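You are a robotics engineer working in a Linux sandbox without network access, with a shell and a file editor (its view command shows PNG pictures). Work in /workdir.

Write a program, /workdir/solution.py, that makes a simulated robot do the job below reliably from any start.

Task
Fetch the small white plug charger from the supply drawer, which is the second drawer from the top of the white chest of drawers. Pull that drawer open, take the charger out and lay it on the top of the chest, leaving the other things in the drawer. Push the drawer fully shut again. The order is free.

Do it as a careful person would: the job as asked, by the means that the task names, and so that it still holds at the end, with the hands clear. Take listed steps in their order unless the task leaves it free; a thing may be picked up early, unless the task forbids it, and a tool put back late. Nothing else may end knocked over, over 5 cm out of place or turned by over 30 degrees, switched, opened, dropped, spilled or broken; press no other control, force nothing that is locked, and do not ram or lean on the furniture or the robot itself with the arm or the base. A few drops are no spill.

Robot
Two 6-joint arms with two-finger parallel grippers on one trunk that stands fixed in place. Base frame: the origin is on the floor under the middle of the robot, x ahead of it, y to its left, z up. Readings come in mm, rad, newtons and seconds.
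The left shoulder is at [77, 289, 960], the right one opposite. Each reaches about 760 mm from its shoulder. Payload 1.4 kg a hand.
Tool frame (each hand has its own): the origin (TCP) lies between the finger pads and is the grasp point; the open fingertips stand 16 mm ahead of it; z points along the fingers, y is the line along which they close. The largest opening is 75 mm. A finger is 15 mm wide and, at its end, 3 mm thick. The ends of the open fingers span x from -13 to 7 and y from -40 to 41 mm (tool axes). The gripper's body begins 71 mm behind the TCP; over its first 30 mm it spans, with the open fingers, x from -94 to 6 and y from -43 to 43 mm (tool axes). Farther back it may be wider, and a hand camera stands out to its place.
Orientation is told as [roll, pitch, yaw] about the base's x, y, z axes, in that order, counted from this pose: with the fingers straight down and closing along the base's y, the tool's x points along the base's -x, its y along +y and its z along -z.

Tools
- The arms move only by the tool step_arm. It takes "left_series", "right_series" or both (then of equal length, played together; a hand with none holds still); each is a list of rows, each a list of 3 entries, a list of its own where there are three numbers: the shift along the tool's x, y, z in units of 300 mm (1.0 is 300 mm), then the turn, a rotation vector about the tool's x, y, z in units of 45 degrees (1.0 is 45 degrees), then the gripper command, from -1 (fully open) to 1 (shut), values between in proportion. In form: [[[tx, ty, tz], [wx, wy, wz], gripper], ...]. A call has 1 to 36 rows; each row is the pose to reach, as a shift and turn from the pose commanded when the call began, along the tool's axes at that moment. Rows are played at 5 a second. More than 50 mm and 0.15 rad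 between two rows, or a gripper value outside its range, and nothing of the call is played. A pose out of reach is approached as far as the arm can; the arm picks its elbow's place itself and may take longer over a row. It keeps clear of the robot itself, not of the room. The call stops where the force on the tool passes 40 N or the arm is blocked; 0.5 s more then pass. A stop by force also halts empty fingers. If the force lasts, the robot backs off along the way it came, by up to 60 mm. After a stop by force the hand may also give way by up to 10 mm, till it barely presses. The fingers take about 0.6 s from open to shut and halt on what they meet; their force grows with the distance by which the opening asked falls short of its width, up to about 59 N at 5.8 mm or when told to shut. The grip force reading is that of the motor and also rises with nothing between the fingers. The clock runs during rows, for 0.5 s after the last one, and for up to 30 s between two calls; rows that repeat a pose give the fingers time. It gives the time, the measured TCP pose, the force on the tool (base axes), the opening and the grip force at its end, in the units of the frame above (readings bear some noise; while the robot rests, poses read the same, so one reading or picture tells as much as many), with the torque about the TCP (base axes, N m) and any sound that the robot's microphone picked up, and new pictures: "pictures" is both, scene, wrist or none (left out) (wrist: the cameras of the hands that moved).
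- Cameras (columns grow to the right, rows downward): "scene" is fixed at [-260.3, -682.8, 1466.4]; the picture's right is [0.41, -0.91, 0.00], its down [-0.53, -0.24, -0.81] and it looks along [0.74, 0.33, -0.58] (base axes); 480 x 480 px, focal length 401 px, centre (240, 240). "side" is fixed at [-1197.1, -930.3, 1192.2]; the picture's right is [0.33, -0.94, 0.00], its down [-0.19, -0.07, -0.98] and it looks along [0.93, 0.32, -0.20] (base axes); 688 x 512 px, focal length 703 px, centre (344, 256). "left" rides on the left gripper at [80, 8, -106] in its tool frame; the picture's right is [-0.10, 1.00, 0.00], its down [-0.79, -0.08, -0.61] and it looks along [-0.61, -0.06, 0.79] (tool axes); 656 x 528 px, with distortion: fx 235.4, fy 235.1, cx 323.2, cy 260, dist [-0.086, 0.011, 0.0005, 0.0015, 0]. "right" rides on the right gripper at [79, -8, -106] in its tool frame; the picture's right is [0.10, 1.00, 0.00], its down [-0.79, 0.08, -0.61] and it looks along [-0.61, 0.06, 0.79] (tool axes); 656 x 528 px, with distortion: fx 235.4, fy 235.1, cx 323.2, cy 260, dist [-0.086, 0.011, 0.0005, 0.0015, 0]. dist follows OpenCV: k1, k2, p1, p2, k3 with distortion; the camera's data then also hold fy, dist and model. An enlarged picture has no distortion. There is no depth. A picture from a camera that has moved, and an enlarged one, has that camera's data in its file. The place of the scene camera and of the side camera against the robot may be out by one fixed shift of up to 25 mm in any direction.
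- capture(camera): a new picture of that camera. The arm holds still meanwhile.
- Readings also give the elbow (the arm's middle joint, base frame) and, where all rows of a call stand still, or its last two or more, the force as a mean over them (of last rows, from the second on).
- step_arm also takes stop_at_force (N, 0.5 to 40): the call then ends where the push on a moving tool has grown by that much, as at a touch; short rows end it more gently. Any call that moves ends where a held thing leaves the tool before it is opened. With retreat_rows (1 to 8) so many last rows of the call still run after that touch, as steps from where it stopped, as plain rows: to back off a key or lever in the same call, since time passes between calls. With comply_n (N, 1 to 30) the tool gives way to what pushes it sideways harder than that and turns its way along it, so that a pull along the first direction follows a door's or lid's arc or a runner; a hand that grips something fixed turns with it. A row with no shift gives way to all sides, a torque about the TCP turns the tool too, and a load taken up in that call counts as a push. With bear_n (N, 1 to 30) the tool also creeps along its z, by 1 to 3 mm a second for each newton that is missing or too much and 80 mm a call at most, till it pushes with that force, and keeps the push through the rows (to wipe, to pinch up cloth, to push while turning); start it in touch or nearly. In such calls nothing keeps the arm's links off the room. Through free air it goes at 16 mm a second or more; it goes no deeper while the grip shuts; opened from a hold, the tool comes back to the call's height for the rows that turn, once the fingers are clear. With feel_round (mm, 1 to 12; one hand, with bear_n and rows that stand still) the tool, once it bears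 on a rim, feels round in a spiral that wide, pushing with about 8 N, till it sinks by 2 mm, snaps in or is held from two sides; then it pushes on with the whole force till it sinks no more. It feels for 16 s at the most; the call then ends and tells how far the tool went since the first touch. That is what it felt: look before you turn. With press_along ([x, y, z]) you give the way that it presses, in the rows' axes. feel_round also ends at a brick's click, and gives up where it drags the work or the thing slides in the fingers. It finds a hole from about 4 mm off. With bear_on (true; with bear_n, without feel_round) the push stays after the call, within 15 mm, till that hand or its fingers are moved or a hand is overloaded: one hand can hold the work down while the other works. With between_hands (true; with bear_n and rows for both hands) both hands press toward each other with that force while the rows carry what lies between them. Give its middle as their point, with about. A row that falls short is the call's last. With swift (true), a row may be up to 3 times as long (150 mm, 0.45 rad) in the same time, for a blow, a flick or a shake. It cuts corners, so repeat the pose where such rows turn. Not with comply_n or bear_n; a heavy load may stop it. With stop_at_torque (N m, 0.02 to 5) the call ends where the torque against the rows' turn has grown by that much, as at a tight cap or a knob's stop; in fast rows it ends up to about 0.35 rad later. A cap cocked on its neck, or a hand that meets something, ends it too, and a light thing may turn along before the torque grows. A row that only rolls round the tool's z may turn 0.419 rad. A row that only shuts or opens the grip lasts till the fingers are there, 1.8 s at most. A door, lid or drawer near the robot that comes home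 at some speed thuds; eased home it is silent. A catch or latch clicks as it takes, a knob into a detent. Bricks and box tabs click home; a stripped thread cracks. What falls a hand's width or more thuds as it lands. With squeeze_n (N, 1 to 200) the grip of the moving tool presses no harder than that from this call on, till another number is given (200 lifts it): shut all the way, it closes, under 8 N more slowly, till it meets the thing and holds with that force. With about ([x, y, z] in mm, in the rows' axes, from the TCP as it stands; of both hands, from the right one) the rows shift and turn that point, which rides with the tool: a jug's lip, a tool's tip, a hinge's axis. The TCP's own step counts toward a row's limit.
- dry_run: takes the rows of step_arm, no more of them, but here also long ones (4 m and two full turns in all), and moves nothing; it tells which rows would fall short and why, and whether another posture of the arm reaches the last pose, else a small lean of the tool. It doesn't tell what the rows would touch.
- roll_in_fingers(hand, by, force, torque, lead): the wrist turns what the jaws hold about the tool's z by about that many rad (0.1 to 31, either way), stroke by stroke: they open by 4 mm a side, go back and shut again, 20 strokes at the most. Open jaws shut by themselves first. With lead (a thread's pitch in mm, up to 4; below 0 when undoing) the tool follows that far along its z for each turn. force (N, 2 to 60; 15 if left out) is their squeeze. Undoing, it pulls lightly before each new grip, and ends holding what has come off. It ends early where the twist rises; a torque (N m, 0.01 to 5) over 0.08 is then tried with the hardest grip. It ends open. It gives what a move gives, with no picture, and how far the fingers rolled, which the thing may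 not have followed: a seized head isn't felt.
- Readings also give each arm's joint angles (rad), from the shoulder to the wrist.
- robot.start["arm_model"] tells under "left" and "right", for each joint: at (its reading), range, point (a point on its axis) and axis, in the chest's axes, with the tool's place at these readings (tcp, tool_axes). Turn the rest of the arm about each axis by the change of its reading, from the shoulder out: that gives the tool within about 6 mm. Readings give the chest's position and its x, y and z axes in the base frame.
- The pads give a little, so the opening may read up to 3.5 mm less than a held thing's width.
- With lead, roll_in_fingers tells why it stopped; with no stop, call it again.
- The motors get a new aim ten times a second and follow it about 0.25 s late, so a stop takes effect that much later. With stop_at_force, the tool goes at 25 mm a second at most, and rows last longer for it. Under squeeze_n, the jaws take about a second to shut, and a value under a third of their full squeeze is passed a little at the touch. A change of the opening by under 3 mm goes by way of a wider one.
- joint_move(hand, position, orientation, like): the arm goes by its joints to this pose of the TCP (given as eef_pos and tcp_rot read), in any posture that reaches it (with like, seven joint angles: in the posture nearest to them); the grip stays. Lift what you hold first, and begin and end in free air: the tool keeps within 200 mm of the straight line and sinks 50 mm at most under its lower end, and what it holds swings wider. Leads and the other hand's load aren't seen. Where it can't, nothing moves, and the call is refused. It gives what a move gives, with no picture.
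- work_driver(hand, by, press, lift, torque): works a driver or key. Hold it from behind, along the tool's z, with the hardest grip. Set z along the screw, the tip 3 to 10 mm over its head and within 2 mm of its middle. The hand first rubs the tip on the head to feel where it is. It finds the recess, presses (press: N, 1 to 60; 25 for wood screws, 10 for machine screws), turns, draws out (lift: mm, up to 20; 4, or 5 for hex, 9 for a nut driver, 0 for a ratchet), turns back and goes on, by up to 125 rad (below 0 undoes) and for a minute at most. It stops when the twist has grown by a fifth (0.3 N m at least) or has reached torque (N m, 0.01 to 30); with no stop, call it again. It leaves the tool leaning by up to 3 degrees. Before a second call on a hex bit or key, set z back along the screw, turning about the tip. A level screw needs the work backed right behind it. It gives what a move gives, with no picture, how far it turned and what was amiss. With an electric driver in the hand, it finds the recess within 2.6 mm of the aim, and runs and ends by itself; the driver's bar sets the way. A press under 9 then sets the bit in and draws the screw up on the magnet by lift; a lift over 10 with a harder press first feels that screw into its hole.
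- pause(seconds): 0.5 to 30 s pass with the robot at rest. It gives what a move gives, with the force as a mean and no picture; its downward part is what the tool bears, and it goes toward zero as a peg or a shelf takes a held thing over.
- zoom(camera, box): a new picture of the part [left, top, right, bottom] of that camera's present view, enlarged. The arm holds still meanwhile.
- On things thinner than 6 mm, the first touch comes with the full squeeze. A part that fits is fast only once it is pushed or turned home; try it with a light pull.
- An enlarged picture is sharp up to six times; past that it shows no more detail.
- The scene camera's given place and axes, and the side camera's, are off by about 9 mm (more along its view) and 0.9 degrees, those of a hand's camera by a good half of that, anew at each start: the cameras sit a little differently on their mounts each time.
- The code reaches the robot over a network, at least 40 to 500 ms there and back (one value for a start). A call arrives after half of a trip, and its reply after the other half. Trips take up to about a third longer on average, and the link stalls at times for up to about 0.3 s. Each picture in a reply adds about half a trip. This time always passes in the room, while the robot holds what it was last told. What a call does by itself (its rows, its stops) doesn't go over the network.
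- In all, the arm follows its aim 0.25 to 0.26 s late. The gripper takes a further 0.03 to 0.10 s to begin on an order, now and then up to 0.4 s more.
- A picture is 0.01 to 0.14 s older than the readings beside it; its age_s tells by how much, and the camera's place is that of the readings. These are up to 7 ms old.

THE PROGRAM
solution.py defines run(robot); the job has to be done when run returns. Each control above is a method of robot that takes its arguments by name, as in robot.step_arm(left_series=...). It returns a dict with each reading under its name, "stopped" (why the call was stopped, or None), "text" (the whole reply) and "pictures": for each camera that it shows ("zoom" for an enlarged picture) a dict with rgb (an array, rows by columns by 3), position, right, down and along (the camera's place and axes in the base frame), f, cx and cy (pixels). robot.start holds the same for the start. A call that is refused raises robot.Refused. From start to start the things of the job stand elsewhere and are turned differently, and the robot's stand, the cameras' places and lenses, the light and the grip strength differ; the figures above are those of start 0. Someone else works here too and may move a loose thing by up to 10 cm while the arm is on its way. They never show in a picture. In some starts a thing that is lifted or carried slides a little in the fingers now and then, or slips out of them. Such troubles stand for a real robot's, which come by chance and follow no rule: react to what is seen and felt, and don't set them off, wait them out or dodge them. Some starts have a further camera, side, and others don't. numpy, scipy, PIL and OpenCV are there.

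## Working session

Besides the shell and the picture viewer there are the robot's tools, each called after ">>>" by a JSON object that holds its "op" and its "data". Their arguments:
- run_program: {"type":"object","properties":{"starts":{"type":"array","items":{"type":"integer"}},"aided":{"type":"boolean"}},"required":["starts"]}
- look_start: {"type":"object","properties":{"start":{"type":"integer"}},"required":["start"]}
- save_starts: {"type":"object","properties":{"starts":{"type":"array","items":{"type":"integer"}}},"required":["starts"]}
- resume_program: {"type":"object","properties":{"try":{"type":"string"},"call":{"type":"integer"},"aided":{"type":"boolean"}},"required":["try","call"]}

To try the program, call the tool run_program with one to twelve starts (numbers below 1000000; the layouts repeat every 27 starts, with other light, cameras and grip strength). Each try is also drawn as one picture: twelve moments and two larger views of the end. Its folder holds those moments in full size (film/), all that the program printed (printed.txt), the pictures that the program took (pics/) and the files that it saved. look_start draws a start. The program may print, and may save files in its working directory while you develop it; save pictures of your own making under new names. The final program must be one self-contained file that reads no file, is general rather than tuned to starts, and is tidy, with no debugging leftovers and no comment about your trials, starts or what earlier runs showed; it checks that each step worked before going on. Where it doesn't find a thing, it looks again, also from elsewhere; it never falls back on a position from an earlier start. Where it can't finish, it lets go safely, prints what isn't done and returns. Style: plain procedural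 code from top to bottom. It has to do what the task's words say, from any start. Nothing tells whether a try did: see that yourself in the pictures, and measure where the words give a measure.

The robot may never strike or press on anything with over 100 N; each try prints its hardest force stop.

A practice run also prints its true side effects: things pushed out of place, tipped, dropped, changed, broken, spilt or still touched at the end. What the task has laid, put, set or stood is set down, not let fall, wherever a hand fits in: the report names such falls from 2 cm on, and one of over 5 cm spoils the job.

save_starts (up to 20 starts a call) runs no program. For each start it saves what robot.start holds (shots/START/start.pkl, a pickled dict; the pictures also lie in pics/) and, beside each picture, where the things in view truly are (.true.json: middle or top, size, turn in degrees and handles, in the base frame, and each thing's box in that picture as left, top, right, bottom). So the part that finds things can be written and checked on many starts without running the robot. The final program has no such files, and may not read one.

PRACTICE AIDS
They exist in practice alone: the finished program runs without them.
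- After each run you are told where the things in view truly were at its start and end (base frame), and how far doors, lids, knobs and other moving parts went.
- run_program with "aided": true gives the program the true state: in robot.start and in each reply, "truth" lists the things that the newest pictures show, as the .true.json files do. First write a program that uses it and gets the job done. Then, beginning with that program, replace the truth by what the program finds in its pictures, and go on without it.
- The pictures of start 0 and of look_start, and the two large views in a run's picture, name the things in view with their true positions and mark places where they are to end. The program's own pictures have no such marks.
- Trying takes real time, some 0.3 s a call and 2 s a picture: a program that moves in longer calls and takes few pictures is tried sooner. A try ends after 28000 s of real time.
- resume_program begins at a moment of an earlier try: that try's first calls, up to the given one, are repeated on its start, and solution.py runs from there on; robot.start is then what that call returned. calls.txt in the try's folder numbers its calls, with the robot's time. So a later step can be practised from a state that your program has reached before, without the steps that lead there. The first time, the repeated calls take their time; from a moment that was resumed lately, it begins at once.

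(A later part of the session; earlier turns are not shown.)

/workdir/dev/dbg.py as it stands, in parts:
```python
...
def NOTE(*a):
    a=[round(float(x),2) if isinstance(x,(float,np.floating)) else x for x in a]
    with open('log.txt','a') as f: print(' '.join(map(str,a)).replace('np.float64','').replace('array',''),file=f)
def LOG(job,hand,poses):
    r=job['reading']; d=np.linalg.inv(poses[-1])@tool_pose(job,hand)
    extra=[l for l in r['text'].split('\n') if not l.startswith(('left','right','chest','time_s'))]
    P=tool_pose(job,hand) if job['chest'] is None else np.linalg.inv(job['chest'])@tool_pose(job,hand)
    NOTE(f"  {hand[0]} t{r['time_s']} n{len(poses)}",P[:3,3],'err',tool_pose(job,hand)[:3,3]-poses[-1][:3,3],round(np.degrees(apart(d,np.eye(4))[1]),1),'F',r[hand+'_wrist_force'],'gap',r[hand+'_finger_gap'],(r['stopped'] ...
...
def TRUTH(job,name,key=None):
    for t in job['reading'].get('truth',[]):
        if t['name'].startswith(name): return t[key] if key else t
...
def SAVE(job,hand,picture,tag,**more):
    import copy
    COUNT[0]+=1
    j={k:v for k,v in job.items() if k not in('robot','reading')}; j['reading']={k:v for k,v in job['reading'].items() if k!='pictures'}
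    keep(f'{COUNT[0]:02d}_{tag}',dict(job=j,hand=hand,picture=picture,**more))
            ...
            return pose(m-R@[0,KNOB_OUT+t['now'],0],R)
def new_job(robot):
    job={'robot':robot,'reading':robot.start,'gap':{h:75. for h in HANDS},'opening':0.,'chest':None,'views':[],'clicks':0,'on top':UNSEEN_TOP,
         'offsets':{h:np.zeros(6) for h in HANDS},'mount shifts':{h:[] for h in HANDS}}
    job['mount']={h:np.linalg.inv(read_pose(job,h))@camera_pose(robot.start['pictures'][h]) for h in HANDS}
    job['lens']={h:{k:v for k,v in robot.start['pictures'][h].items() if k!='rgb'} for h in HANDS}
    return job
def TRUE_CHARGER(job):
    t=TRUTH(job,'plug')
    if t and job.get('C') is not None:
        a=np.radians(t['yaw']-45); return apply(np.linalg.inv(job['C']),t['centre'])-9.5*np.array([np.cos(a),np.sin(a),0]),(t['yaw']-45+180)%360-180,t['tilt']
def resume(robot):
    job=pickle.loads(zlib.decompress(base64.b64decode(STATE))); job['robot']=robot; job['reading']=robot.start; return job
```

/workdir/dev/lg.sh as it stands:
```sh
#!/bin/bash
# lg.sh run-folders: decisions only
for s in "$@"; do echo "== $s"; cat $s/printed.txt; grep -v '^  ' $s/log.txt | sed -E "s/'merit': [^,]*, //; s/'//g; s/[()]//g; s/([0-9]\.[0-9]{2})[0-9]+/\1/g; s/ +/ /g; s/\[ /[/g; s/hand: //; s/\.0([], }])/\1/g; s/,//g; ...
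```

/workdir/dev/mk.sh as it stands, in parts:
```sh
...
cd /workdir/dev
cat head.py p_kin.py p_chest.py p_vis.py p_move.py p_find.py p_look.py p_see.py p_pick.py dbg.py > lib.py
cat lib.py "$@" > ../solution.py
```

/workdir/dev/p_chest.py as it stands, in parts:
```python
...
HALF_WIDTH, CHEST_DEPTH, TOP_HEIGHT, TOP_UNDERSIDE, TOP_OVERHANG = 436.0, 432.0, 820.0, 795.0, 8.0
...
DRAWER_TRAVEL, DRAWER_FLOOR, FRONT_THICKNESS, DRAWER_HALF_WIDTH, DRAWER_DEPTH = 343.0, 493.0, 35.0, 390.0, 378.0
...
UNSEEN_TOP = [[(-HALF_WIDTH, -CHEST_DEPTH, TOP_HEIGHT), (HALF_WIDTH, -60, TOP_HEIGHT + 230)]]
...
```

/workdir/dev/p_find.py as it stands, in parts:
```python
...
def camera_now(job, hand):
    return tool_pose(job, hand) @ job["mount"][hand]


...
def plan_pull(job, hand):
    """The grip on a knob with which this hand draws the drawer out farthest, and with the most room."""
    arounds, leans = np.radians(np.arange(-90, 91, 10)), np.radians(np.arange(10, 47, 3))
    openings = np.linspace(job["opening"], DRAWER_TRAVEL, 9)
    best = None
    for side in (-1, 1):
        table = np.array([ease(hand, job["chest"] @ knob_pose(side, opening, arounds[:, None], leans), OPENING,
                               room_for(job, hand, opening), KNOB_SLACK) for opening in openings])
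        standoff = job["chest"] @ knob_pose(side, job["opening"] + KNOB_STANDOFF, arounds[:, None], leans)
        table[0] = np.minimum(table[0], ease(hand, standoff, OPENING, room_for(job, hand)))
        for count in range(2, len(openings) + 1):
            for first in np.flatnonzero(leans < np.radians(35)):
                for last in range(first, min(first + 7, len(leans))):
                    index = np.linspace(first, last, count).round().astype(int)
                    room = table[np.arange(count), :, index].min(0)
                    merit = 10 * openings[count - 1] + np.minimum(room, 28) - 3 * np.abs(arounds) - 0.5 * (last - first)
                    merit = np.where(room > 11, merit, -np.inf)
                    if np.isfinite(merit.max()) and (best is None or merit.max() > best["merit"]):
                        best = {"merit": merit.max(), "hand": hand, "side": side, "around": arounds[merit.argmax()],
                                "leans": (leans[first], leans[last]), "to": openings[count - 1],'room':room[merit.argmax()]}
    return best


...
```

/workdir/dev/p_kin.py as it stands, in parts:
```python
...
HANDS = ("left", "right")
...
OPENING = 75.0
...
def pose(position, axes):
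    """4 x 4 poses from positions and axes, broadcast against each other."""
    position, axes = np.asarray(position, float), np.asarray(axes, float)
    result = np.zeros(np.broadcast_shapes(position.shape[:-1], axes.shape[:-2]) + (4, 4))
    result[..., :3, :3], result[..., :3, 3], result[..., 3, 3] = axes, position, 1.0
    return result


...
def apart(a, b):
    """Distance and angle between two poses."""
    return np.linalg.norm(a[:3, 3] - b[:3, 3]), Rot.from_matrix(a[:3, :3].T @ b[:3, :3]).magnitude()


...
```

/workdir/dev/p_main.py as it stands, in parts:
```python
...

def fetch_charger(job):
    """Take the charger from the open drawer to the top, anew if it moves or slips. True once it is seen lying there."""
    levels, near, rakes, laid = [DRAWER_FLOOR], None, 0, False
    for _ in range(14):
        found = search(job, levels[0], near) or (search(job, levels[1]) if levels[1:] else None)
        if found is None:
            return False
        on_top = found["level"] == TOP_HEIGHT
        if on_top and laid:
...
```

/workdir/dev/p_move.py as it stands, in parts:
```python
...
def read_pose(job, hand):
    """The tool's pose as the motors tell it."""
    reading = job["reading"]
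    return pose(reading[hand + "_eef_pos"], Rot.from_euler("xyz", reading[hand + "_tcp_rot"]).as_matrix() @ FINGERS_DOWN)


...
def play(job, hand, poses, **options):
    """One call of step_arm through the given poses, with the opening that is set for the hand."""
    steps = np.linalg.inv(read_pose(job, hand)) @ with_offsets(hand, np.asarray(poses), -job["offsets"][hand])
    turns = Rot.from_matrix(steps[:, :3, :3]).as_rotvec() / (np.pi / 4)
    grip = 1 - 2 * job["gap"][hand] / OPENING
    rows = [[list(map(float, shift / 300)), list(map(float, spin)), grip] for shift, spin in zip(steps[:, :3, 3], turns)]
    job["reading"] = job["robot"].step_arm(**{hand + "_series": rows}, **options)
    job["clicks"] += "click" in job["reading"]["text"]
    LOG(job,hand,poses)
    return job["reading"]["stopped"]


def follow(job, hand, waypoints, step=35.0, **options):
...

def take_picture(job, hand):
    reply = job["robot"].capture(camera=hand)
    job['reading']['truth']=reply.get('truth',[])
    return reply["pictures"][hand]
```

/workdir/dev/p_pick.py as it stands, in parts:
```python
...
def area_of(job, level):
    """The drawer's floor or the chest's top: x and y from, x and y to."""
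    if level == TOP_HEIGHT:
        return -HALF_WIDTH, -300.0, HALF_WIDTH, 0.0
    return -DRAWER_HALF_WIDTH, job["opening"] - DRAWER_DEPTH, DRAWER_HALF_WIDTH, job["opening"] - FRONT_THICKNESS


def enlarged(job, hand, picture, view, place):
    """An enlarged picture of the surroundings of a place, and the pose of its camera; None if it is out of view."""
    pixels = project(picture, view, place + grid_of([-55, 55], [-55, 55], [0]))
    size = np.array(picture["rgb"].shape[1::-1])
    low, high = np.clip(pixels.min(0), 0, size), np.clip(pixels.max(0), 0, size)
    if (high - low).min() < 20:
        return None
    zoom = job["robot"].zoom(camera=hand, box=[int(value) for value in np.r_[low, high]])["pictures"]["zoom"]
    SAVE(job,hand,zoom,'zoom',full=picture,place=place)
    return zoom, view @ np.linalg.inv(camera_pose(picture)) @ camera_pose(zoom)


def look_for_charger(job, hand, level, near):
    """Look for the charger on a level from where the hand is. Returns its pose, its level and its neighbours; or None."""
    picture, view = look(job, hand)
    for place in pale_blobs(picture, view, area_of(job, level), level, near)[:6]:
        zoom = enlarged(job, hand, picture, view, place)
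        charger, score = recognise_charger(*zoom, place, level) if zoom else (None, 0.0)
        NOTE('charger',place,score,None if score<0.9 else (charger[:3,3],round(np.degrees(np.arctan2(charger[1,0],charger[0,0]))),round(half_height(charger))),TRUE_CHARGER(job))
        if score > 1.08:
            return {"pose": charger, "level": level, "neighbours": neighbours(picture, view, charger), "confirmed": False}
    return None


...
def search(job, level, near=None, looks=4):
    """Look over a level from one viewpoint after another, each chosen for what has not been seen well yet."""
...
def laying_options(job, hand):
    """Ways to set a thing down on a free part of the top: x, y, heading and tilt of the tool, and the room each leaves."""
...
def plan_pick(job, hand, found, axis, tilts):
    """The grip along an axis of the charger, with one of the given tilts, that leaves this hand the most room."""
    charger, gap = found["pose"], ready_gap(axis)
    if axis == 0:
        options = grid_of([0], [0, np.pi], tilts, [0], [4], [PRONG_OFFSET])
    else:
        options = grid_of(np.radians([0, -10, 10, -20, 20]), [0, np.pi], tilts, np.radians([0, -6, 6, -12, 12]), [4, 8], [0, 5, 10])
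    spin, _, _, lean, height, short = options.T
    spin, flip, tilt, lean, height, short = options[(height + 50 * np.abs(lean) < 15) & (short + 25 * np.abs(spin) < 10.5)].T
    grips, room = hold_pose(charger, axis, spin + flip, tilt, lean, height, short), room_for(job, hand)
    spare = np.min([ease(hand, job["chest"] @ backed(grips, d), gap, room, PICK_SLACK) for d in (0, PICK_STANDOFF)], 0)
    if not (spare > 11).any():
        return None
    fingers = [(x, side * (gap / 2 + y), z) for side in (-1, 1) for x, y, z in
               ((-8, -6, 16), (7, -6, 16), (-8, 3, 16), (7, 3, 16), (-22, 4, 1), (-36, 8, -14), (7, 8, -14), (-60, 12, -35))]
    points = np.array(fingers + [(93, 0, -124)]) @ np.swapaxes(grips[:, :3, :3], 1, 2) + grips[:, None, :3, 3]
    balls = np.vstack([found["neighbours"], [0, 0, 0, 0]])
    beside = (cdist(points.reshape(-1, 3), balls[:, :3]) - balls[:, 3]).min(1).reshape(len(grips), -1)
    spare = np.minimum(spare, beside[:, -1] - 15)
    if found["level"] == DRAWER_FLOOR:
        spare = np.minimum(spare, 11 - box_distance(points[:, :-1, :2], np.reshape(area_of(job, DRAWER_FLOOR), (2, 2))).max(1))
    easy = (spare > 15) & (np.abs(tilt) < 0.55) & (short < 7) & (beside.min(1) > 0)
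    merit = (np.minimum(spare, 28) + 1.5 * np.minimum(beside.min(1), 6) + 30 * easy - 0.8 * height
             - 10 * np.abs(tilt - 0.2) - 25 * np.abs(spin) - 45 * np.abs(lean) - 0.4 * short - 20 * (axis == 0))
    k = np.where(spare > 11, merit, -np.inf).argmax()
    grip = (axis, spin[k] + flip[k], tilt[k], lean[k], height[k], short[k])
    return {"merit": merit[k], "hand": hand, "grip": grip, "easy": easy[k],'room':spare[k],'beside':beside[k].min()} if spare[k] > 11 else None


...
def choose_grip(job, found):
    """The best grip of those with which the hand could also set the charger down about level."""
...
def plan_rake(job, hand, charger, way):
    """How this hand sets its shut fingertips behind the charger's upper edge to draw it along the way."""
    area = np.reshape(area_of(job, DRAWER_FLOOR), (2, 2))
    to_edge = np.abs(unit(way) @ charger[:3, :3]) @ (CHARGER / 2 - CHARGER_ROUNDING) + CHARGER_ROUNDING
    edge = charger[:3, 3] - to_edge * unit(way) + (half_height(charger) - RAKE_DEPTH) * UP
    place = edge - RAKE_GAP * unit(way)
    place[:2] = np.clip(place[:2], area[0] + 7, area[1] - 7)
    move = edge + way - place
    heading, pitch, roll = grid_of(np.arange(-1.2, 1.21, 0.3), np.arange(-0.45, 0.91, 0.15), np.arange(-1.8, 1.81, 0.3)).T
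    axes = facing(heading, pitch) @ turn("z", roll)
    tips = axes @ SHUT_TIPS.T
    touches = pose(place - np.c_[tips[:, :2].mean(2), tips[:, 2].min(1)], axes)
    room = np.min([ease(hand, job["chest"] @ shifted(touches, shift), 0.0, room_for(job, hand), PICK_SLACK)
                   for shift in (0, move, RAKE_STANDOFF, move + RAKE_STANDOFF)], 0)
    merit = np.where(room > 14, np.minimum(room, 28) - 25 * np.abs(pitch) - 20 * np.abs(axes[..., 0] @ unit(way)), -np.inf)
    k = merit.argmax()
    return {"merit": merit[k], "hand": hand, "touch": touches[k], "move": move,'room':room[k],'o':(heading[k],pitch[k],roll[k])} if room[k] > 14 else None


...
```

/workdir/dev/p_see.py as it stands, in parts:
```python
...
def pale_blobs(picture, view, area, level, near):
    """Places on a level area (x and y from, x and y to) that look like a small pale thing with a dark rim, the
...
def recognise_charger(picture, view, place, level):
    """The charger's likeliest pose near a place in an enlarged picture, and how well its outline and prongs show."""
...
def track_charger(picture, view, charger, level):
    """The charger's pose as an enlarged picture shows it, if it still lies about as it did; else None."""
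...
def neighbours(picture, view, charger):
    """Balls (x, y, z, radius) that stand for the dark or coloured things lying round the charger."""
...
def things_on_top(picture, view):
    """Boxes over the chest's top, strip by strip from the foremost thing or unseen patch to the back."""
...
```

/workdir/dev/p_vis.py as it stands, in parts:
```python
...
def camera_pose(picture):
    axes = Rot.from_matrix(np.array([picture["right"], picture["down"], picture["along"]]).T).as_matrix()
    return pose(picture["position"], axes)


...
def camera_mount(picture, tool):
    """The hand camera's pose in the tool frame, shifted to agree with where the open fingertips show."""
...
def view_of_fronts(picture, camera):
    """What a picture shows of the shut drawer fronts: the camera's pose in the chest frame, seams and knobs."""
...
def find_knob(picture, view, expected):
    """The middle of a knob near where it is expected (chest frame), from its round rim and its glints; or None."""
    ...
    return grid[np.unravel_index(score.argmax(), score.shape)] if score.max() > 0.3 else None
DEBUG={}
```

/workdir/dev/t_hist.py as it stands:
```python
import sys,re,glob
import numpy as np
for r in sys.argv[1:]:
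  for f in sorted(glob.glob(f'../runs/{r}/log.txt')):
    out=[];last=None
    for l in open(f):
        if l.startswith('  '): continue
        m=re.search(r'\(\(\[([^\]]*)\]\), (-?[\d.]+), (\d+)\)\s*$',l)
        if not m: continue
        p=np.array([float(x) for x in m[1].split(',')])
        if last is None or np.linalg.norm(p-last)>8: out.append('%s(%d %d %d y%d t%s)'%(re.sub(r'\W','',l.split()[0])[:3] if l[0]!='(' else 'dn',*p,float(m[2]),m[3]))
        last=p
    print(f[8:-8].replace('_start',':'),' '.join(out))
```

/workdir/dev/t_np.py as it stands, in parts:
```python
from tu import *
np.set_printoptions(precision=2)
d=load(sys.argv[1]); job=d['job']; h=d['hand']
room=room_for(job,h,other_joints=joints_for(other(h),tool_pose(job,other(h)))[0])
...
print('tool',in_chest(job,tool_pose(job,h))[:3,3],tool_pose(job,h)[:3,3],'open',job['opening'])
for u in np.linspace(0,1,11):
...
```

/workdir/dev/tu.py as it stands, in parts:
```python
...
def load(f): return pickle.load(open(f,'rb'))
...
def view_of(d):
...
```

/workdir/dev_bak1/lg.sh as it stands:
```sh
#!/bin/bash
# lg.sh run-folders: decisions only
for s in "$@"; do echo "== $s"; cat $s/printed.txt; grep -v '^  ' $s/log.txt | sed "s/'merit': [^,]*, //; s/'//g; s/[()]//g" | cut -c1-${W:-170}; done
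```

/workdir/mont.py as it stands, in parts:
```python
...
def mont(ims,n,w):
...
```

```bash
cd /workdir/dev; python3 - <<'E'
import re
s=open('p_find.py').read()
s=s.replace(",'room':room[merit.argmax()]}","}")
open('p_find.py','w').write(s)
s=open('p_pick.py').read()
s=s.replace(",'room':spare[k],'beside':beside[k].min()}","}").replace(",'room':room[k],'o':(heading[k],pitch[k],roll[k])}","}")
s=s.replace('''    zoom = job["robot"].zoom(camera=hand, box=[int(value) for value in np.r_[low, high]])["pictures"]["zoom"]
''','''    try:
        zoom = job["robot"].zoom(camera=hand, box=[int(value) for value in np.r_[low, high]])["pictures"]["zoom"]
    except job["robot"].Refused:
        return None
''')
open('p_pick.py','w').write(s)
s=open('p_move.py').read()
s=s.replace('''    job["reading"] = job["robot"].step_arm(**{hand + "_series": rows}, **options)
''','''    try:
        job["reading"] = job["robot"].step_arm(**{hand + "_series": rows}, **options)
    except job["robot"].Refused:
        NOTE('REFUSED',hand)
        return "refused"
''')
s=s[:s.index('def take_picture')]+'''def take_picture(job, hand):
    return job["robot"].capture(camera=hand)["pictures"][hand]
'''
open('p_move.py','w').write(s)
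s=open('dbg.py').read()
s=s[:s.index('def new_job')]+'''def take_picture(job, hand):
    reply = job["robot"].capture(camera=hand)
    job['reading']['truth']=reply.get('truth',[])
    return reply["pictures"][hand]
DEBUG={}
'''+s[s.index('def TRUE_CHARGER'):]
open('dbg.py','w').write(s)
s=open('p_vis.py').read().replace('DEBUG={}\n','').replace('DEBUG={}','')
open('p_vis.py','w').write(s)
s=open('p_main.py').read()
s=s.replace('''def fetch_charger(job):''','''def new_job(robot):
    """All that the program knows about the robot and the room; the steps fill it in as they go."""
    pictures = robot.start["pictures"]
    job = {"robot": robot, "reading": robot.start, "gap": dict.fromkeys(HANDS, OPENING), "clicks": 0,
           "chest": None, "opening": 0.0, "on top": UNSEEN_TOP, "views": [],
           "offsets": {hand: np.zeros(6) for hand in HANDS}, "mount shifts": {hand: [] for hand in HANDS},
           "lens": {hand: {key: value for key, value in pictures[hand].items() if key != "rgb"} for hand in HANDS}}
    job["mount"] = {hand: np.linalg.inv(read_pose(job, hand)) @ camera_pose(pictures[hand]) for hand in HANDS}
    return job


def fetch_charger(job):''')
open('p_main.py','w').write(s)
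E
cat > final.py <<'E'
"""Build the tidy program from the parts, leaving out the development hooks."""
import re,sys,ast
parts='p_kin.py p_chest.py p_vis.py p_move.py p_find.py p_look.py p_see.py p_pick.py p_main.py'.split()
out=[open('doc.txt').read()+'\n'+open('head.py').read().rstrip()]
for p in parts:
    out.append('\n'.join(l for l in open(p).read().rstrip().split('\n') if not re.match(r"\s*(NOTE\(|SAVE\(|LOG\(|DEBUG|job\[')",l)))
text='\n\n\n'.join(out)+'\n'
assert not re.search(r'NOTE|SAVE|DEBUG|TRUTH|truth|TRUE_',text)
tree=ast.parse(text)
names=[n.id for n in ast.walk(tree) if isinstance(n,ast.Name) and isinstance(n.ctx,ast.Load)]
top=[n.name for n in tree.body if isinstance(n,ast.FunctionDef)]+[m.id for n in tree.body if isinstance(n,ast.Assign) for t in n.targets for m in ast.walk(t) if isinstance(m,ast.Name)]
print('unused',[t for t in top if t not in names and t!='run'],'lines',text.count('\n'),'long',sum(len(l)>120 for l in text.split('\n')))
for f in tree.body:
    if isinstance(f,ast.FunctionDef):
        st={n.id for n in ast.walk(f) if isinstance(n,ast.Name) and isinstance(n.ctx,ast.Store)}|{a.arg for a in f.args.args}
        ld={n.id for n in ast.walk(f) if isinstance(n,ast.Name) and isinstance(n.ctx,ast.Load)}
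        if st-ld-{'_'}: print('unused in',f.name,st-ld-{'_'})
open(sys.argv[1] if sys.argv[1:] else '../solution.py','w').write(text)
E
cat > doc.txt <<'E'
"""Fetch the plug charger from the second drawer of the white chest, lay it on the top and shut the drawer.

The hand cameras find the chest by its seams and knobs, which also shows how far each arm's readings are off. One hand
draws the drawer out by a knob. The charger is found by its outline and prongs, drawn out of a tight corner if need
be, gripped, set down on a free part of the top and looked for there. Then the drawer is pushed in until it is home.
"""
E
cat > head.py <<'E'
import cv2
import numpy as np
from scipy import ndimage as ndi
from scipy.optimize import least_squares
from scipy.spatial.distance import cdist
from scipy.spatial.transform import Rotation as Rot
E
python3 final.py fin.py; ./mk.sh p_main.py; python3 - <<'E'
from tu import *
for r in sorted(glob.glob('../runs/01[67]_*')):
    d=load(sorted(glob.glob(r+'/*_look.pkl'))[-1]); print(r[8:].replace('_start',':'),''.join(v['hand'][0] for v in d['job']['views']),len(glob.glob(r+'/*_front.pkl')),'%.0f/%.1f'%(apart(d['job']['chest'],d['job']['C'])[0],np.degrees(apart(d['job']['chest'],d['job']['C'])[1])),end=' | ')
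job=d['job']
# empty cases
job['on top']=[[(-500,-500,820),(500,50,1100)]]
print(laying_options(job,'left').shape)
f={'pose':pose([0,100,505],np.eye(3)),'level':DRAWER_FLOOR,'neighbours':np.zeros((0,4)),'confirmed':False}
print(choose_grip(job,f))
p=dict(d['picture']); p['rgb']=np.full_like(p['rgb'],200); v=view_of(d)
print(pale_blobs(p,v,area_of(job,TOP_HEIGHT),TOP_HEIGHT,np.zeros(3)).shape, view_of_fronts(p,camera_now(job,d['hand'])), recognise_charger(p,v,np.array([150,-50,835.]),TOP_HEIGHT)[1], track_charger(p,v,pose([150,-50,832],np.eye(3)),TOP_HEIGHT), neighbours(p,v,f['pose']).shape, len(things_on_top(p,v)), camera_mount(p,read_pose(job,d['hand'])), find_knob(p,v,np.array([227,24,547.])))
E
```

```text
unused [] lines 1429 long 46
016:11 lrrlll 7 11/0.1 | 016:12 lrrlll 7 3/0.4 | 016:14 lrrlll 7 4/0.8 | 016:15 lrrrllr 7 2/0.4 | 016:16 lrrllr 7 6/0.5 | 016:6 lrrlll 7 11/0.9 | 017:17 lrrlll 8 5/0.1 | 017:18 lrrrlll 7 4/0.2 | 017:19 lrrlll 7 15/0.1 | 017:20 lrrllllll 10 12/0.2 | 017:21 lrrrlll 7 7/0.2 | 017:22 lrrllll 8 4/0.5 | 017:23 lrrlll 7 17/1.0 | 017:24 lrrlll 7 13/0.7 | 017:25 lrrrlll 7 5/1.1 | 017:26 lrrlll 7 6/0.1 | (0, 5)
None
(0, 3) None 0.0 None (0, 4) 24 None None
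```

>>> {"op": "run_program", "data": {"starts": [27,28,30,32,34,35,37,40,33,38], "aided": true}}

```text
start 27: the program ran to its end; ended at 190 s after 70 calls; force stops 0; side effects: none; picture: runs/018_start27/film.png
truly, at the start (base frame, mm): second white chest drawer middle [526.0, -314.0, 527.0], slid to 0.0 (shut 0.0, open 343.0); white chest top top [573.0, -361.0, 820.0], turned -135.0 degrees; measuring jug middle [551.0, -325.0, 892.0], turned -115.0 degrees; tea towel middle [327.0, -467.0, 823.0], its own corners [[465.0, -437.0, 821.0], [461.0, -431.0, 823.0], [456.0, -438.0, 824.0], [457.0, -442.0, 825.0]], 27% lying open; top white chest drawer middle [527.0, -315.0, 696.0], slid to 0.0 (shut 0.0, open 343.0)
truly, at the end (base frame, mm): second white chest drawer middle [526.0, -314.0, 527.0], slid to -0.0 (shut 0.0, open 343.0); plug charger middle [536.0, -165.0, 832.0], turned -172.0 degrees; white chest top top [573.0, -361.0, 820.0], turned -135.0 degrees; tea towel middle [327.0, -467.0, 823.0], its own corners [[465.0, -437.0, 821.0], [461.0, -431.0, 823.0], [456.0, -438.0, 824.0], [457.0, -442.0, 825.0]], 27% lying open; measuring jug middle [551.0, -325.0, 892.0], turned -115.0 degrees; mug middle [410.0, -665.0, 867.0], turned 175.0 degrees; top white chest drawer middle [527.0, -315.0, 696.0], slid to 0.0 (shut 0.0, open 343.0)
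truly, parts that move: second white chest drawer slides from 0 (shut) to 343 (open) mm: 0 at the start, 0 to 343 on the way, -0 at the end; top white chest drawer slides from 0 (shut) to 343 (open) mm: 0 at the start, 0 to 0 on the way, 0 at the end; third white chest drawer slides from 0 (shut) to 343 (open) mm: 0 at the start, 0 to 0 on the way, 0 at the end

start 28: the program ran to its end; ended at 638 s after 109 calls; force stops 0; side effects: none; picture: runs/018_start28/film.png
truly, at the start (base frame, mm): second white chest drawer middle [526.0, -385.0, 527.0], slid to 0.0 (shut 0.0, open 343.0); white chest top top [573.0, -432.0, 820.0], turned -135.0 degrees; measuring jug middle [551.0, -396.0, 892.0], turned -115.0 degrees; tea towel middle [327.0, -538.0, 823.0], its own corners [[465.0, -508.0, 821.0], [461.0, -502.0, 823.0], [456.0, -509.0, 824.0], [457.0, -513.0, 825.0]], 27% lying open; top white chest drawer middle [527.0, -385.0, 696.0], slid to 0.0 (shut 0.0, open 343.0)
truly, at the end (base frame, mm): second white chest drawer middle [487.0, -346.0, 527.0], slid to 55.4 (shut 0.0, open 343.0); plug charger middle [519.0, -301.0, 505.0], turned 84.0 degrees; white chest top top [573.0, -432.0, 820.0], turned -135.0 degrees
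truly, parts that move: second white chest drawer slides from 0 (shut) to 343 (open) mm: 0 at the start, 0 to 343 on the way, 55.4 at the end; top white chest drawer slides from 0 (shut) to 343 (open) mm: 0 at the start, 0 to 0 on the way, 0 at the end; third white chest drawer slides from 0 (shut) to 343 (open) mm: 0 at the start, 0 to 0 on the way, 0 at the end
Not done: the charger is not on the top.
Not done: the drawer is not shut.

start 30: the program ran to its end; ended at 187 s after 71 calls; force stops 0; side effects: none; picture: runs/018_start30/film.png
truly, at the start (base frame, mm): second white chest drawer middle [526.0, -314.0, 527.0], slid to 0.0 (shut 0.0, open 343.0); white chest top top [573.0, -361.0, 820.0], turned -135.0 degrees; measuring jug middle [551.0, -325.0, 892.0], turned -115.0 degrees; tea towel middle [327.0, -467.0, 823.0], its own corners [[465.0, -437.0, 821.0], [461.0, -431.0, 823.0], [456.0, -438.0, 824.0], [457.0, -442.0, 825.0]], 27% lying open; top white chest drawer middle [527.0, -315.0, 696.0], slid to 0.0 (shut 0.0, open 343.0)
truly, at the end (base frame, mm): second white chest drawer middle [526.0, -314.0, 527.0], slid to -0.0 (shut 0.0, open 343.0); plug charger middle [539.0, -165.0, 832.0], turned -173.0 degrees; white chest top top [573.0, -361.0, 820.0], turned -135.0 degrees; tea towel middle [327.0, -467.0, 823.0], its own corners [[465.0, -437.0, 821.0], [461.0, -431.0, 823.0], [456.0, -438.0, 824.0], [457.0, -442.0, 825.0]], 27% lying open; measuring jug middle [551.0, -325.0, 892.0], turned -115.0 degrees; mug middle [410.0, -665.0, 867.0], turned 175.0 degrees; top white chest drawer middle [527.0, -315.0, 696.0], slid to 0.0 (shut 0.0, open 343.0)
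truly, parts that move: second white chest drawer slides from 0 (shut) to 343 (open) mm: 0 at the start, 0 to 343 on the way, -0 at the end; top white chest drawer slides from 0 (shut) to 343 (open) mm: 0 at the start, 0 to 0 on the way, 0 at the end; third white chest drawer slides from 0 (shut) to 343 (open) mm: 0 at the start, 0 to 0 on the way, 0 at the end

start 32: the program ran to its end; ended at 180 s after 69 calls; force stops 0; side effects: none; picture: runs/018_start32/film.png
truly, at the start (base frame, mm): second white chest drawer middle [526.0, -314.0, 527.0], slid to 0.0 (shut 0.0, open 343.0); white chest top top [573.0, -361.0, 820.0], turned -135.0 degrees; measuring jug middle [551.0, -325.0, 892.0], turned -115.0 degrees; tea towel middle [327.0, -467.0, 823.0], its own corners [[465.0, -437.0, 821.0], [461.0, -431.0, 823.0], [456.0, -438.0, 824.0], [457.0, -442.0, 825.0]], 27% lying open; top white chest drawer middle [527.0, -315.0, 696.0], slid to 0.0 (shut 0.0, open 343.0)
truly, at the end (base frame, mm): second white chest drawer middle [526.0, -314.0, 527.0], slid to -0.0 (shut 0.0, open 343.0); plug charger middle [587.0, -143.0, 832.0], turned 6.0 degrees; white chest top top [573.0, -361.0, 820.0], turned -135.0 degrees; tea towel middle [327.0, -467.0, 823.0], its own corners [[465.0, -437.0, 821.0], [461.0, -431.0, 823.0], [456.0, -438.0, 824.0], [457.0, -442.0, 825.0]], 27% lying open; measuring jug middle [551.0, -325.0, 892.0], turned -115.0 degrees; mug middle [410.0, -665.0, 867.0], turned 175.0 degrees; top white chest drawer middle [527.0, -315.0, 696.0], slid to 0.0 (shut 0.0, open 343.0)
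truly, parts that move: second white chest drawer slides from 0 (shut) to 343 (open) mm: 0 at the start, 0 to 343 on the way, -0 at the end; top white chest drawer slides from 0 (shut) to 343 (open) mm: 0 at the start, 0 to 0 on the way, 0 at the end; third white chest drawer slides from 0 (shut) to 343 (open) mm: 0 at the start, 0 to 0 on the way, 0 at the end

start 34: the program ran to its end; ended at 163 s after 69 calls; force stops 0; side effects: none; picture: runs/018_start34/film.png
truly, at the start (base frame, mm): second white chest drawer middle [526.0, -314.0, 527.0], slid to 0.0 (shut 0.0, open 343.0); white chest top top [573.0, -361.0, 820.0], turned -135.0 degrees; measuring jug middle [551.0, -325.0, 892.0], turned -115.0 degrees; tea towel middle [327.0, -467.0, 823.0], its own corners [[465.0, -437.0, 821.0], [461.0, -431.0, 823.0], [456.0, -438.0, 824.0], [457.0, -442.0, 825.0]], 27% lying open; top white chest drawer middle [527.0, -315.0, 696.0], slid to 0.0 (shut 0.0, open 343.0)
truly, at the end (base frame, mm): second white chest drawer middle [526.0, -314.0, 527.0], slid to -0.0 (shut 0.0, open 343.0); plug charger middle [553.0, -159.0, 832.0], turned 7.0 degrees; white chest top top [573.0, -361.0, 820.0], turned -135.0 degrees; tea towel middle [327.0, -467.0, 823.0], its own corners [[465.0, -437.0, 821.0], [461.0, -431.0, 823.0], [456.0, -438.0, 824.0], [457.0, -442.0, 825.0]], 27% lying open; measuring jug middle [551.0, -325.0, 892.0], turned -115.0 degrees; mug middle [410.0, -665.0, 867.0], turned 175.0 degrees; top white chest drawer middle [527.0, -315.0, 696.0], slid to 0.0 (shut 0.0, open 343.0)
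truly, parts that move: second white chest drawer slides from 0 (shut) to 343 (open) mm: 0 at the start, 0 to 343 on the way, -0 at the end; top white chest drawer slides from 0 (shut) to 343 (open) mm: 0 at the start, 0 to 0 on the way, 0 at the end; third white chest drawer slides from 0 (shut) to 343 (open) mm: 0 at the start, 0 to 0 on the way, 0 at the end

start 35: the program ran to its end; ended at 255 s after 108 calls; force stops 0; side effects: none; picture: runs/018_start35/film.png
truly, at the start (base frame, mm): second white chest drawer middle [561.0, -349.0, 527.0], slid to 0.0 (shut 0.0, open 343.0); white chest top top [609.0, -397.0, 820.0], turned -135.0 degrees; tea towel middle [362.0, -503.0, 823.0], its own corners [[501.0, -472.0, 821.0], [497.0, -467.0, 823.0], [491.0, -474.0, 824.0], [492.0, -477.0, 825.0]], 27% lying open; measuring jug middle [587.0, -361.0, 892.0], turned -115.0 degrees; top white chest drawer middle [562.0, -350.0, 696.0], slid to 0.0 (shut 0.0, open 343.0); mug middle [445.0, -700.0, 867.0], turned 175.0 degrees
truly, at the end (base frame, mm): second white chest drawer middle [561.0, -349.0, 527.0], slid to -0.0 (shut 0.0, open 343.0); plug charger middle [589.0, -181.0, 832.0], turned -173.0 degrees; white chest top top [609.0, -397.0, 820.0], turned -135.0 degrees; tea towel middle [362.0, -503.0, 823.0], its own corners [[501.0, -472.0, 821.0], [497.0, -467.0, 823.0], [491.0, -474.0, 824.0], [492.0, -477.0, 825.0]], 27% lying open; measuring jug middle [587.0, -361.0, 892.0], turned -115.0 degrees; mug middle [445.0, -700.0, 867.0], turned 175.0 degrees
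truly, parts that move: second white chest drawer slides from 0 (shut) to 343 (open) mm: 0 at the start, 0 to 343 on the way, -0 at the end; top white chest drawer slides from 0 (shut) to 343 (open) mm: 0 at the start, 0 to 0 on the way, 0 at the end; third white chest drawer slides from 0 (shut) to 343 (open) mm: 0 at the start, 0 to 0 on the way, 0 at the end; bottom white chest drawer slides from 0 (shut) to 343 (open) mm: 0 at the start, 0 to 0 on the way, 0 at the end

start 37: the program ran to its end; ended at 189 s after 68 calls; force stops 0; side effects: none; picture: runs/018_start37/film.png
truly, at the start (base frame, mm): second white chest drawer middle [561.0, -279.0, 527.0], slid to 0.0 (shut 0.0, open 343.0); white chest top top [609.0, -326.0, 820.0], turned -135.0 degrees; tea towel middle [362.0, -432.0, 823.0], its own corners [[501.0, -402.0, 821.0], [497.0, -396.0, 823.0], [491.0, -403.0, 824.0], [492.0, -407.0, 825.0]], 27% lying open; measuring jug middle [587.0, -290.0, 892.0], turned -115.0 degrees; top white chest drawer middle [562.0, -279.0, 696.0], slid to 0.0 (shut 0.0, open 343.0)
truly, at the end (base frame, mm): second white chest drawer middle [561.0, -279.0, 527.0], slid to -0.0 (shut 0.0, open 343.0); plug charger middle [617.0, -103.0, 832.0], turned 7.0 degrees; white chest top top [609.0, -326.0, 820.0], turned -135.0 degrees; tea towel middle [362.0, -432.0, 823.0], its own corners [[501.0, -402.0, 821.0], [497.0, -396.0, 823.0], [491.0, -403.0, 824.0], [492.0, -407.0, 825.0]], 27% lying open; measuring jug middle [587.0, -290.0, 892.0], turned -115.0 degrees
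truly, parts that move: second white chest drawer slides from 0 (shut) to 343 (open) mm: 0 at the start, 0 to 332.5 on the way, -0 at the end; top white chest drawer slides from 0 (shut) to 343 (open) mm: 0 at the start, 0 to 0 on the way, 0 at the end; third white chest drawer slides from 0 (shut) to 343 (open) mm: 0 at the start, 0 to 0 on the way, 0 at the end

start 40: the program ran to its end; ended at 244 s after 104 calls; force stops 0; side effects: none; picture: runs/018_start40/film.png
truly, at the start (base frame, mm): second white chest drawer middle [455.0, -526.0, 527.0], slid to 0.0 (shut 0.0, open 343.0); white chest top top [503.0, -574.0, 820.0], turned -135.0 degrees; measuring jug middle [481.0, -538.0, 892.0], turned -115.0 degrees; top white chest drawer middle [456.0, -527.0, 696.0], slid to 0.0 (shut 0.0, open 343.0); tea towel middle [256.0, -680.0, 823.0], its own corners [[394.0, -649.0, 821.0], [390.0, -643.0, 823.0], [385.0, -650.0, 824.0], [386.0, -654.0, 825.0]], 27% lying open; lid middle [721.0, -297.0, 1030.0], turned -155.0 degrees; water bottle middle [721.0, -297.0, 926.0], turned -155.0 degrees; long grain rice box middle [707.0, -481.0, 905.0], turned -130.0 degrees
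truly, at the end (base frame, mm): second white chest drawer middle [455.0, -526.0, 527.0], slid to -0.0 (shut 0.0, open 343.0); plug charger middle [551.0, -364.0, 832.0], turned -45.0 degrees; white chest top top [503.0, -574.0, 820.0], turned -135.0 degrees; measuring jug middle [481.0, -538.0, 892.0], turned -115.0 degrees; tea towel middle [256.0, -680.0, 823.0], its own corners [[394.0, -649.0, 821.0], [390.0, -643.0, 823.0], [385.0, -650.0, 824.0], [386.0, -654.0, 825.0]], 27% lying open; top white chest drawer middle [456.0, -527.0, 696.0], slid to 0.0 (shut 0.0, open 343.0)
truly, parts that move: second white chest drawer slides from 0 (shut) to 343 (open) mm: 0 at the start, 0 to 343 on the way, -0 at the end; top white chest drawer slides from 0 (shut) to 343 (open) mm: 0 at the start, 0 to 0 on the way, 0 at the end; third white chest drawer slides from 0 (shut) to 343 (open) mm: 0 at the start, 0 to 0 on the way, 0 at the end; bottom white chest drawer slides from 0 (shut) to 343 (open) mm: 0 at the start, 0 to 0 on the way, 0 at the end

start 33: the program ran to its end; ended at 200 s after 82 calls; force stops 0; side effects: none; picture: runs/018_start33/film.png
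truly, at the start (base frame, mm): second white chest drawer middle [526.0, -314.0, 527.0], slid to 0.0 (shut 0.0, open 343.0); white chest top top [573.0, -361.0, 820.0], turned -135.0 degrees; measuring jug middle [551.0, -325.0, 892.0], turned -115.0 degrees; tea towel middle [327.0, -467.0, 823.0], its own corners [[465.0, -437.0, 821.0], [461.0, -431.0, 823.0], [456.0, -438.0, 824.0], [457.0, -442.0, 825.0]], 27% lying open; top white chest drawer middle [527.0, -315.0, 696.0], slid to 0.0 (shut 0.0, open 343.0)
truly, at the end (base frame, mm): second white chest drawer middle [526.0, -314.0, 527.0], slid to -0.0 (shut 0.0, open 343.0); plug charger middle [545.0, -166.0, 832.0], turned 138.0 degrees; white chest top top [573.0, -361.0, 820.0], turned -135.0 degrees; tea towel middle [327.0, -467.0, 823.0], its own corners [[465.0, -437.0, 821.0], [461.0, -431.0, 823.0], [456.0, -438.0, 824.0], [457.0, -442.0, 825.0]], 27% lying open; measuring jug middle [551.0, -325.0, 892.0], turned -115.0 degrees
truly, parts that move: second white chest drawer slides from 0 (shut) to 343 (open) mm: 0 at the start, 0 to 343 on the way, -0 at the end; top white chest drawer slides from 0 (shut) to 343 (open) mm: 0 at the start, 0 to 0 on the way, 0 at the end; third white chest drawer slides from 0 (shut) to 343 (open) mm: 0 at the start, 0 to 0 on the way, 0 at the end; bottom white chest drawer slides from 0 (shut) to 343 (open) mm: 0 at the start, 0 to 0 on the way, 0 at the end

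start 38: the program ran to its end; ended at 229 s after 93 calls; force stops 0; side effects: none; picture: runs/018_start38/film.png
truly, at the start (base frame, mm): second white chest drawer middle [526.0, -314.0, 527.0], slid to 0.0 (shut 0.0, open 343.0); white chest top top [573.0, -361.0, 820.0], turned -135.0 degrees; measuring jug middle [551.0, -325.0, 892.0], turned -115.0 degrees; tea towel middle [327.0, -467.0, 823.0], its own corners [[465.0, -437.0, 821.0], [461.0, -431.0, 823.0], [456.0, -438.0, 824.0], [457.0, -442.0, 825.0]], 27% lying open; top white chest drawer middle [527.0, -315.0, 696.0], slid to 0.0 (shut 0.0, open 343.0)
truly, at the end (base frame, mm): second white chest drawer middle [526.0, -314.0, 527.0], slid to -0.0 (shut 0.0, open 343.0); plug charger middle [576.0, -143.0, 832.0], turned 7.0 degrees; white chest top top [573.0, -361.0, 820.0], turned -135.0 degrees; tea towel middle [327.0, -467.0, 823.0], its own corners [[465.0, -437.0, 821.0], [461.0, -431.0, 823.0], [456.0, -438.0, 824.0], [457.0, -442.0, 825.0]], 27% lying open; measuring jug middle [551.0, -325.0, 892.0], turned -115.0 degrees; mug middle [410.0, -665.0, 867.0], turned 175.0 degrees; top white chest drawer middle [527.0, -315.0, 696.0], slid to 0.0 (shut 0.0, open 343.0)
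truly, parts that move: second white chest drawer slides from 0 (shut) to 343 (open) mm: 0 at the start, 0 to 343 on the way, -0 at the end; top white chest drawer slides from 0 (shut) to 343 (open) mm: 0 at the start, 0 to 0 on the way, 0 at the end; third white chest drawer slides from 0 (shut) to 343 (open) mm: 0 at the start, 0 to 0 on the way, 0 at the end; bottom white chest drawer slides from 0 (shut) to 343 (open) mm: 0 at the start, 0 to 0 on the way, 0 at the end
```

```bash
cd /workdir/dev; W=170 X='^knob' ./lg.sh ../runs/018_start28 | uniq -c | head -60; ls ../runs/018_start28 | tr '\n' ' '; python3 t_hist.py '018*'
```

```text
      1 == ../runs/018_start28
      1 Not done: the charger is not on the top.
      1 Not done: the drawer is not shut.
      1 top right [-25 -25 -25 -25 -25 -25 -25 -25 -25 -150 -150 -105 -101 -105 -141 -150 -150 -150 -150 -150 -133 -125 -129 -25]
      1 plan {right side: 1 around: -0.87 leans: 0.59 0.69 to: 214.37}
      1 opening 212.36 203.8
      1 plan {left side: 1 around: 0.69 leans: 0.59 0.59 to: 343}
      1 NO PATH right
      1 opening 343 343.0
      2 NO PATH right
      1 charger [42. 199. 508.] 1.3 [43.9 199.6 504.7] 39 12 [46.4 199.7 505. ] 39 0
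      1 pick plan {right grip: [1 0 0.21 0 4 0] easy: 1} False
      3 NO PATH right
      1 charger [42. 200.5 508. ] 1.27 [44.3 201.2 504.7] 39 12 [46.4 199.7 505. ] 39 0
      1 pick plan {right grip: [1 0 0.31 0 4 0] easy: 1} True
      3 NO PATH right
      1 charger [43.5 200.5 508. ] 1.27 [44.3 201.1 504.3] 39 12 [46.4 199.7 505. ] 39 0
      1 pick plan {right grip: [1 0 0.21 0 4 0] easy: 1} True
      3 NO PATH right
      1 charger [42. 200.5 508. ] 1.3 [43.9 201.7 505. ] 39 12 [46.4 199.7 505. ] 39 0
      1 pick plan {right grip: [1 0 0.31 0 4 0] easy: 1} True
      3 NO PATH right
      1 charger [43.5 200.5 508. ] 1.3 [44.  200.9 504.5] 39 12 [46.4 199.7 505. ] 39 0
      1 pick plan {right grip: [1 0 0.31 0 4 0] easy: 1} True
      3 NO PATH right
      1 charger [42. 200.5 508. ] 1.3 [42.8 201.2 504.6] 39 12 [46.4 199.7 505. ] 39 0
      1 pick plan {right grip: [1 0 0.21 0 4 0] easy: 1} True
      3 NO PATH right
      1 charger [42. 200.5 508. ] 1.3 [43.4 200.9 504.7] 39 12 [46.4 199.7 505. ] 39 0
      1 pick plan {right grip: [1 0 0.21 0 4 0] easy: 1} True
      3 NO PATH right
      1 charger [42. 200.5 508. ] 1.3 [43.8 201.  503.9] 39 12 [46.4 199.7 505. ] 39 0
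      1 pick plan {right grip: [1 0 0.31 0 4 0] easy: 1} True
      3 NO PATH right
      1 charger [43.5 202. 508. ] 1.27 [43.7 201.1 505.1] 39 12 [46.4 199.7 505. ] 39 0
      1 pick plan {right grip: [1 0 0.31 0 4 0] easy: 1} True
      3 NO PATH right
      1 charger [43.5 200.5 508. ] 1.27 [44.1 201.3 504.8] 39 12 [46.4 199.7 505. ] 39 0
      1 pick plan {right grip: [1 0 0.31 0 4 0] easy: 1} True
      3 NO PATH right
      1 charger [42. 200.5 508. ] 1.3 [43.8 201.  504.4] 39 12 [46.4 199.7 505. ] 39 0
      1 pick plan {right grip: [1 0 0.21 0 4 0] easy: 1} True
      3 NO PATH right
      1 charger [42. 202. 508.] 1.3 [44.5 203.3 504.1] 39 12 [46.4 199.7 505. ] 39 0
      1 pick plan {right grip: [1 0 0.31 0 4 0] easy: 1} True
      3 NO PATH right
      1 charger [42. 200.5 508. ] 1.3 [43.  200.2 503.7] 39 12 [46.4 199.7 505. ] 39 0
      1 pick plan {right grip: [1 0 0.21 0 4 0] easy: 1} True
      3 NO PATH right
      1 charger [43.5 200.5 508. ] 1.3 [44.2 201.2 504.4] 39 12 [46.4 199.7 505. ] 39 0
      1 pick plan {right grip: [1 0 0.21 0 4 0] easy: 1} True
      1 NO PATH right
      1 plan {left to: 42.87} [285. 17.7 600. ]
      1 NO PATH right
      1 slide felt 56.65 0 0
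      1 plan {right to: 0} [15. 17.5 555. ]
      1 NO PATH right
      1 plan {right to: 0} [15. 17.5 555. ]
      1 NO PATH right
      1 plan {right to: 0} [15. 17.5 555. ]
01_front.pkl 02_front.pkl 03_front.pkl 04_front.pkl 05_front.pkl 06_front.pkl 07_look.pkl 08_front.pkl 09_knob.pkl 10_atknob.pkl 11_pulled.pkl 12_nopath.pkl 13_knob.pkl 14_atknob.pkl 15_pulled.pkl 16_nopath.pkl 17_nopath.pkl 18_look.pkl 19_zoom.pkl 20_nopath.pkl 21_nopath.pkl 22_nopath.pkl 23_look.pkl 24_zoom.pkl 25_nopath.pkl 26_nopath.pkl 27_nopath.pkl 28_look.pkl 29_zoom.pkl 30_nopath.pkl 31_nopath.pkl 32_nopath.pkl 33_look.pkl 34_zoom.pkl 35_nopath.pkl 36_nopath.pkl 37_nopath.pkl 38_look.pkl 39_zoom.pkl 40_nopath.pkl 41_nopath.pkl 42_nopath.pkl 43_look.pkl 44_zoom.pkl 45_nopath.pkl 46_nopath.pkl 47_nopath.pkl 48_look.pkl 49_zoom.pkl 50_nopath.pkl 51_nopath.pkl 52_nopath.pkl 53_look.pkl 54_zoom.pkl 55_nopath.pkl 56_nopath.pkl 57_nopath.pkl 58_look.pkl 59_zoom.pkl 60_nopath.pkl 61_nopath.pkl 62_nopath.pkl 63_look.pkl 64_zoom.pkl 65_nopath.pkl 66_nopath.pkl 67_nopath.pkl 68_look.pkl 69_zoom.pkl 70_nopath.pkl 71_nopath.pkl 72_nopath.pkl 73_look.pkl 74_zoom.pkl 75_nopath.pkl 76_nopath.pkl 77_nopath.pkl 78_look.pkl 79_zoom.pkl 80_nopath.pkl 81_nopath.pkl 82_nopath.pkl 83_look.pkl 84_zoom.pkl 85_nopath.pkl 86_nopath.pkl 87_nopath.pkl 88_nopath.pkl 89_nopath.pkl 90_nopath.pkl 91_nopath.pkl 92_nopath.pkl calls.txt film film.png log.txt pics printed.txt solution.py 018:27 cha(31 161 505 y-106 t0) dn(120 -54 833 y143 t7)
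018:28 cha(46 199 505 y39 t0)
018:30 cha(47 214 505 y-162 t0) dn(122 -56 832 y142 t1)
018:32 cha(22 169 505 y23 t0) dn(158 -64 838 y-39 t12)
018:33 cha(20 3 505 y65 t0) rak(35 57 505 y65 t0) dn(118 -70 835 y90 t20)
018:34 cha(-24 161 505 y-11 t0) dn(121 -50 833 y-38 t2)
018:35 cha(-20 122 505 y100 t0) dn(151 -56 835 y142 t25)
018:37 cha(-11 190 505 y63 t0) dn(157 -56 842 y-39 t22) cha(155 -55 832 y-38 t0)
018:38 cha(156 3 505 y1 t0) rak(89 36 505 y0 t0) cha(79 38 505 y0 t0) dn(152 -55 841 y-37 t17) cha(148 -55 832 y-38 t0)
018:40 cha(155 10 505 y-50 t0) rak(100 63 505 y-50 t0) cha(93 67 505 y-52 t0) dn(181 -86 833 y-90 t7)
```

```bash
cd /workdir/dev; python3 t_np.py ../runs/018_start28/12_nopath.pkl;  python3 t_np.py ../runs/018_start28/20_nopath.pkl | head -5; grep -n -B9 -m1 "NO PATH" ../runs/018_start28/log.txt | cut -c1-170; python3 - <<'E'
from tu import *
d=load('../runs/018_start28/12_nopath.pkl'); job=d['job']; print(job['reading']['right_joint angles'],job['reading']['right_elbow'],np.degrees(job['offsets']['right']))
E
```

```text
[-2.55 -0.64  1.79  2.83 -0.31 -2.28] [-0.6  -0.4   1.95  1.3   0.    0.  ] -1.2845206729657161 [ 7.73 40.28]
tool [-173.55  206.64 1143.1 ] [ 153.22 -260.36 1143.1 ] open 212.35959366569764
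0.0 all 8 beam 124 part 0 box 22 210 part 5
0.1 all -2 beam 126 part 0 box 20 219 part 4
0.2 all -23 beam 127 part 0 box 19 210 part 4
0.3 all -23 beam 128 part 0 box 19 199 part 4
0.4 all -22 beam 129 part 0 box 18 181 part 4
0.5 all -3 beam 130 part 0 box 18 158 part 4
0.6 all 11 beam 131 part 0 box 17 130 part 4
0.7 all 44 beam 132 part 0 box 18 101 part 4
0.8 all 50 beam 133 part 0 box 18 75 part 4
0.9 all 39 beam 134 part 0 box 19 59 part 4
1.0 all 40 beam 135 part 0 box 20 40 part 4
[-2.49 -0.63  1.78  2.83 -0.35 -2.26] [ 0.62  1.15  2.07 -0.23 -0.16 -0.83] -1.2833893724988292 [12.73 28.77]
tool [-173.81  206.64 1144.75] [ 153.04 -260.53 1144.75] open 343.0
0.0 all 13 beam 125 part 0 box 22 210 part 5
0.1 all -32 beam 133 part 0 box 19 205 part 4
0.2 all -1 beam 139 part 0 box 18 147 part 4
19-  r t59.1 n11 [232.4 229.2 544.6] err [ 1.2 -1.6  0.2] 0.3 F [6.5, -1.8, -0.4] gap 33.6  
20-  r t61.1 n4 [225.8 241.5 539.1] err [-13.3   4.1  -5.5] 1.6 F [0.9, 0.4, -2.5] gap 74.9  
21-  r t63.1 n7 [236.2 251.7 571.2] err [ -7.3 -14.6 -19.7] 3.4 F [1.6, 0.0, -5.8] gap 74.9  
22-opening 212.36 203.8
23-plan {'merit': (3455.9056048976067), 'hand': 'left', 'side': 1, 'around': (0.6981317007977318), 'leans': ((0.5934119456780721), (0.5934119456780721)), 'to': (343.0)}
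24-  r t70.9 n19 [ 225.6  270.8 1169.7] err [-11.9 -10.3  17.6] 3.3 F [2.6, 6.4, 3.2] gap 74.9  
25-  r t75.2 n18 [-195.8  150.9 1290.1] err [-1.3 -9.8  3.2] 1.5 F [1.4, -2.2, -1.4] gap 74.9  
26-  r t77.4 n20 [-142.8  148.6 1233.6] err [  0.7 125.7 208.2] 67.2 F [0.1, -0.5, -5.0] gap 74.9  
27-  r t82.4 n24 [-173.6  206.6 1143.1] err [ -67.6  -60.5 -143.4] 94.3 F [0.0, -0.4, -3.6] gap 74.9  
28:NO PATH right
[0.585, -0.962, 0.0, 1.758, 1.504, 1.887, 0.901] [-103.2, -406.2, 1110.6] [-0.4 -0.1 -0.2  0.5  0.9 -3. ]
```

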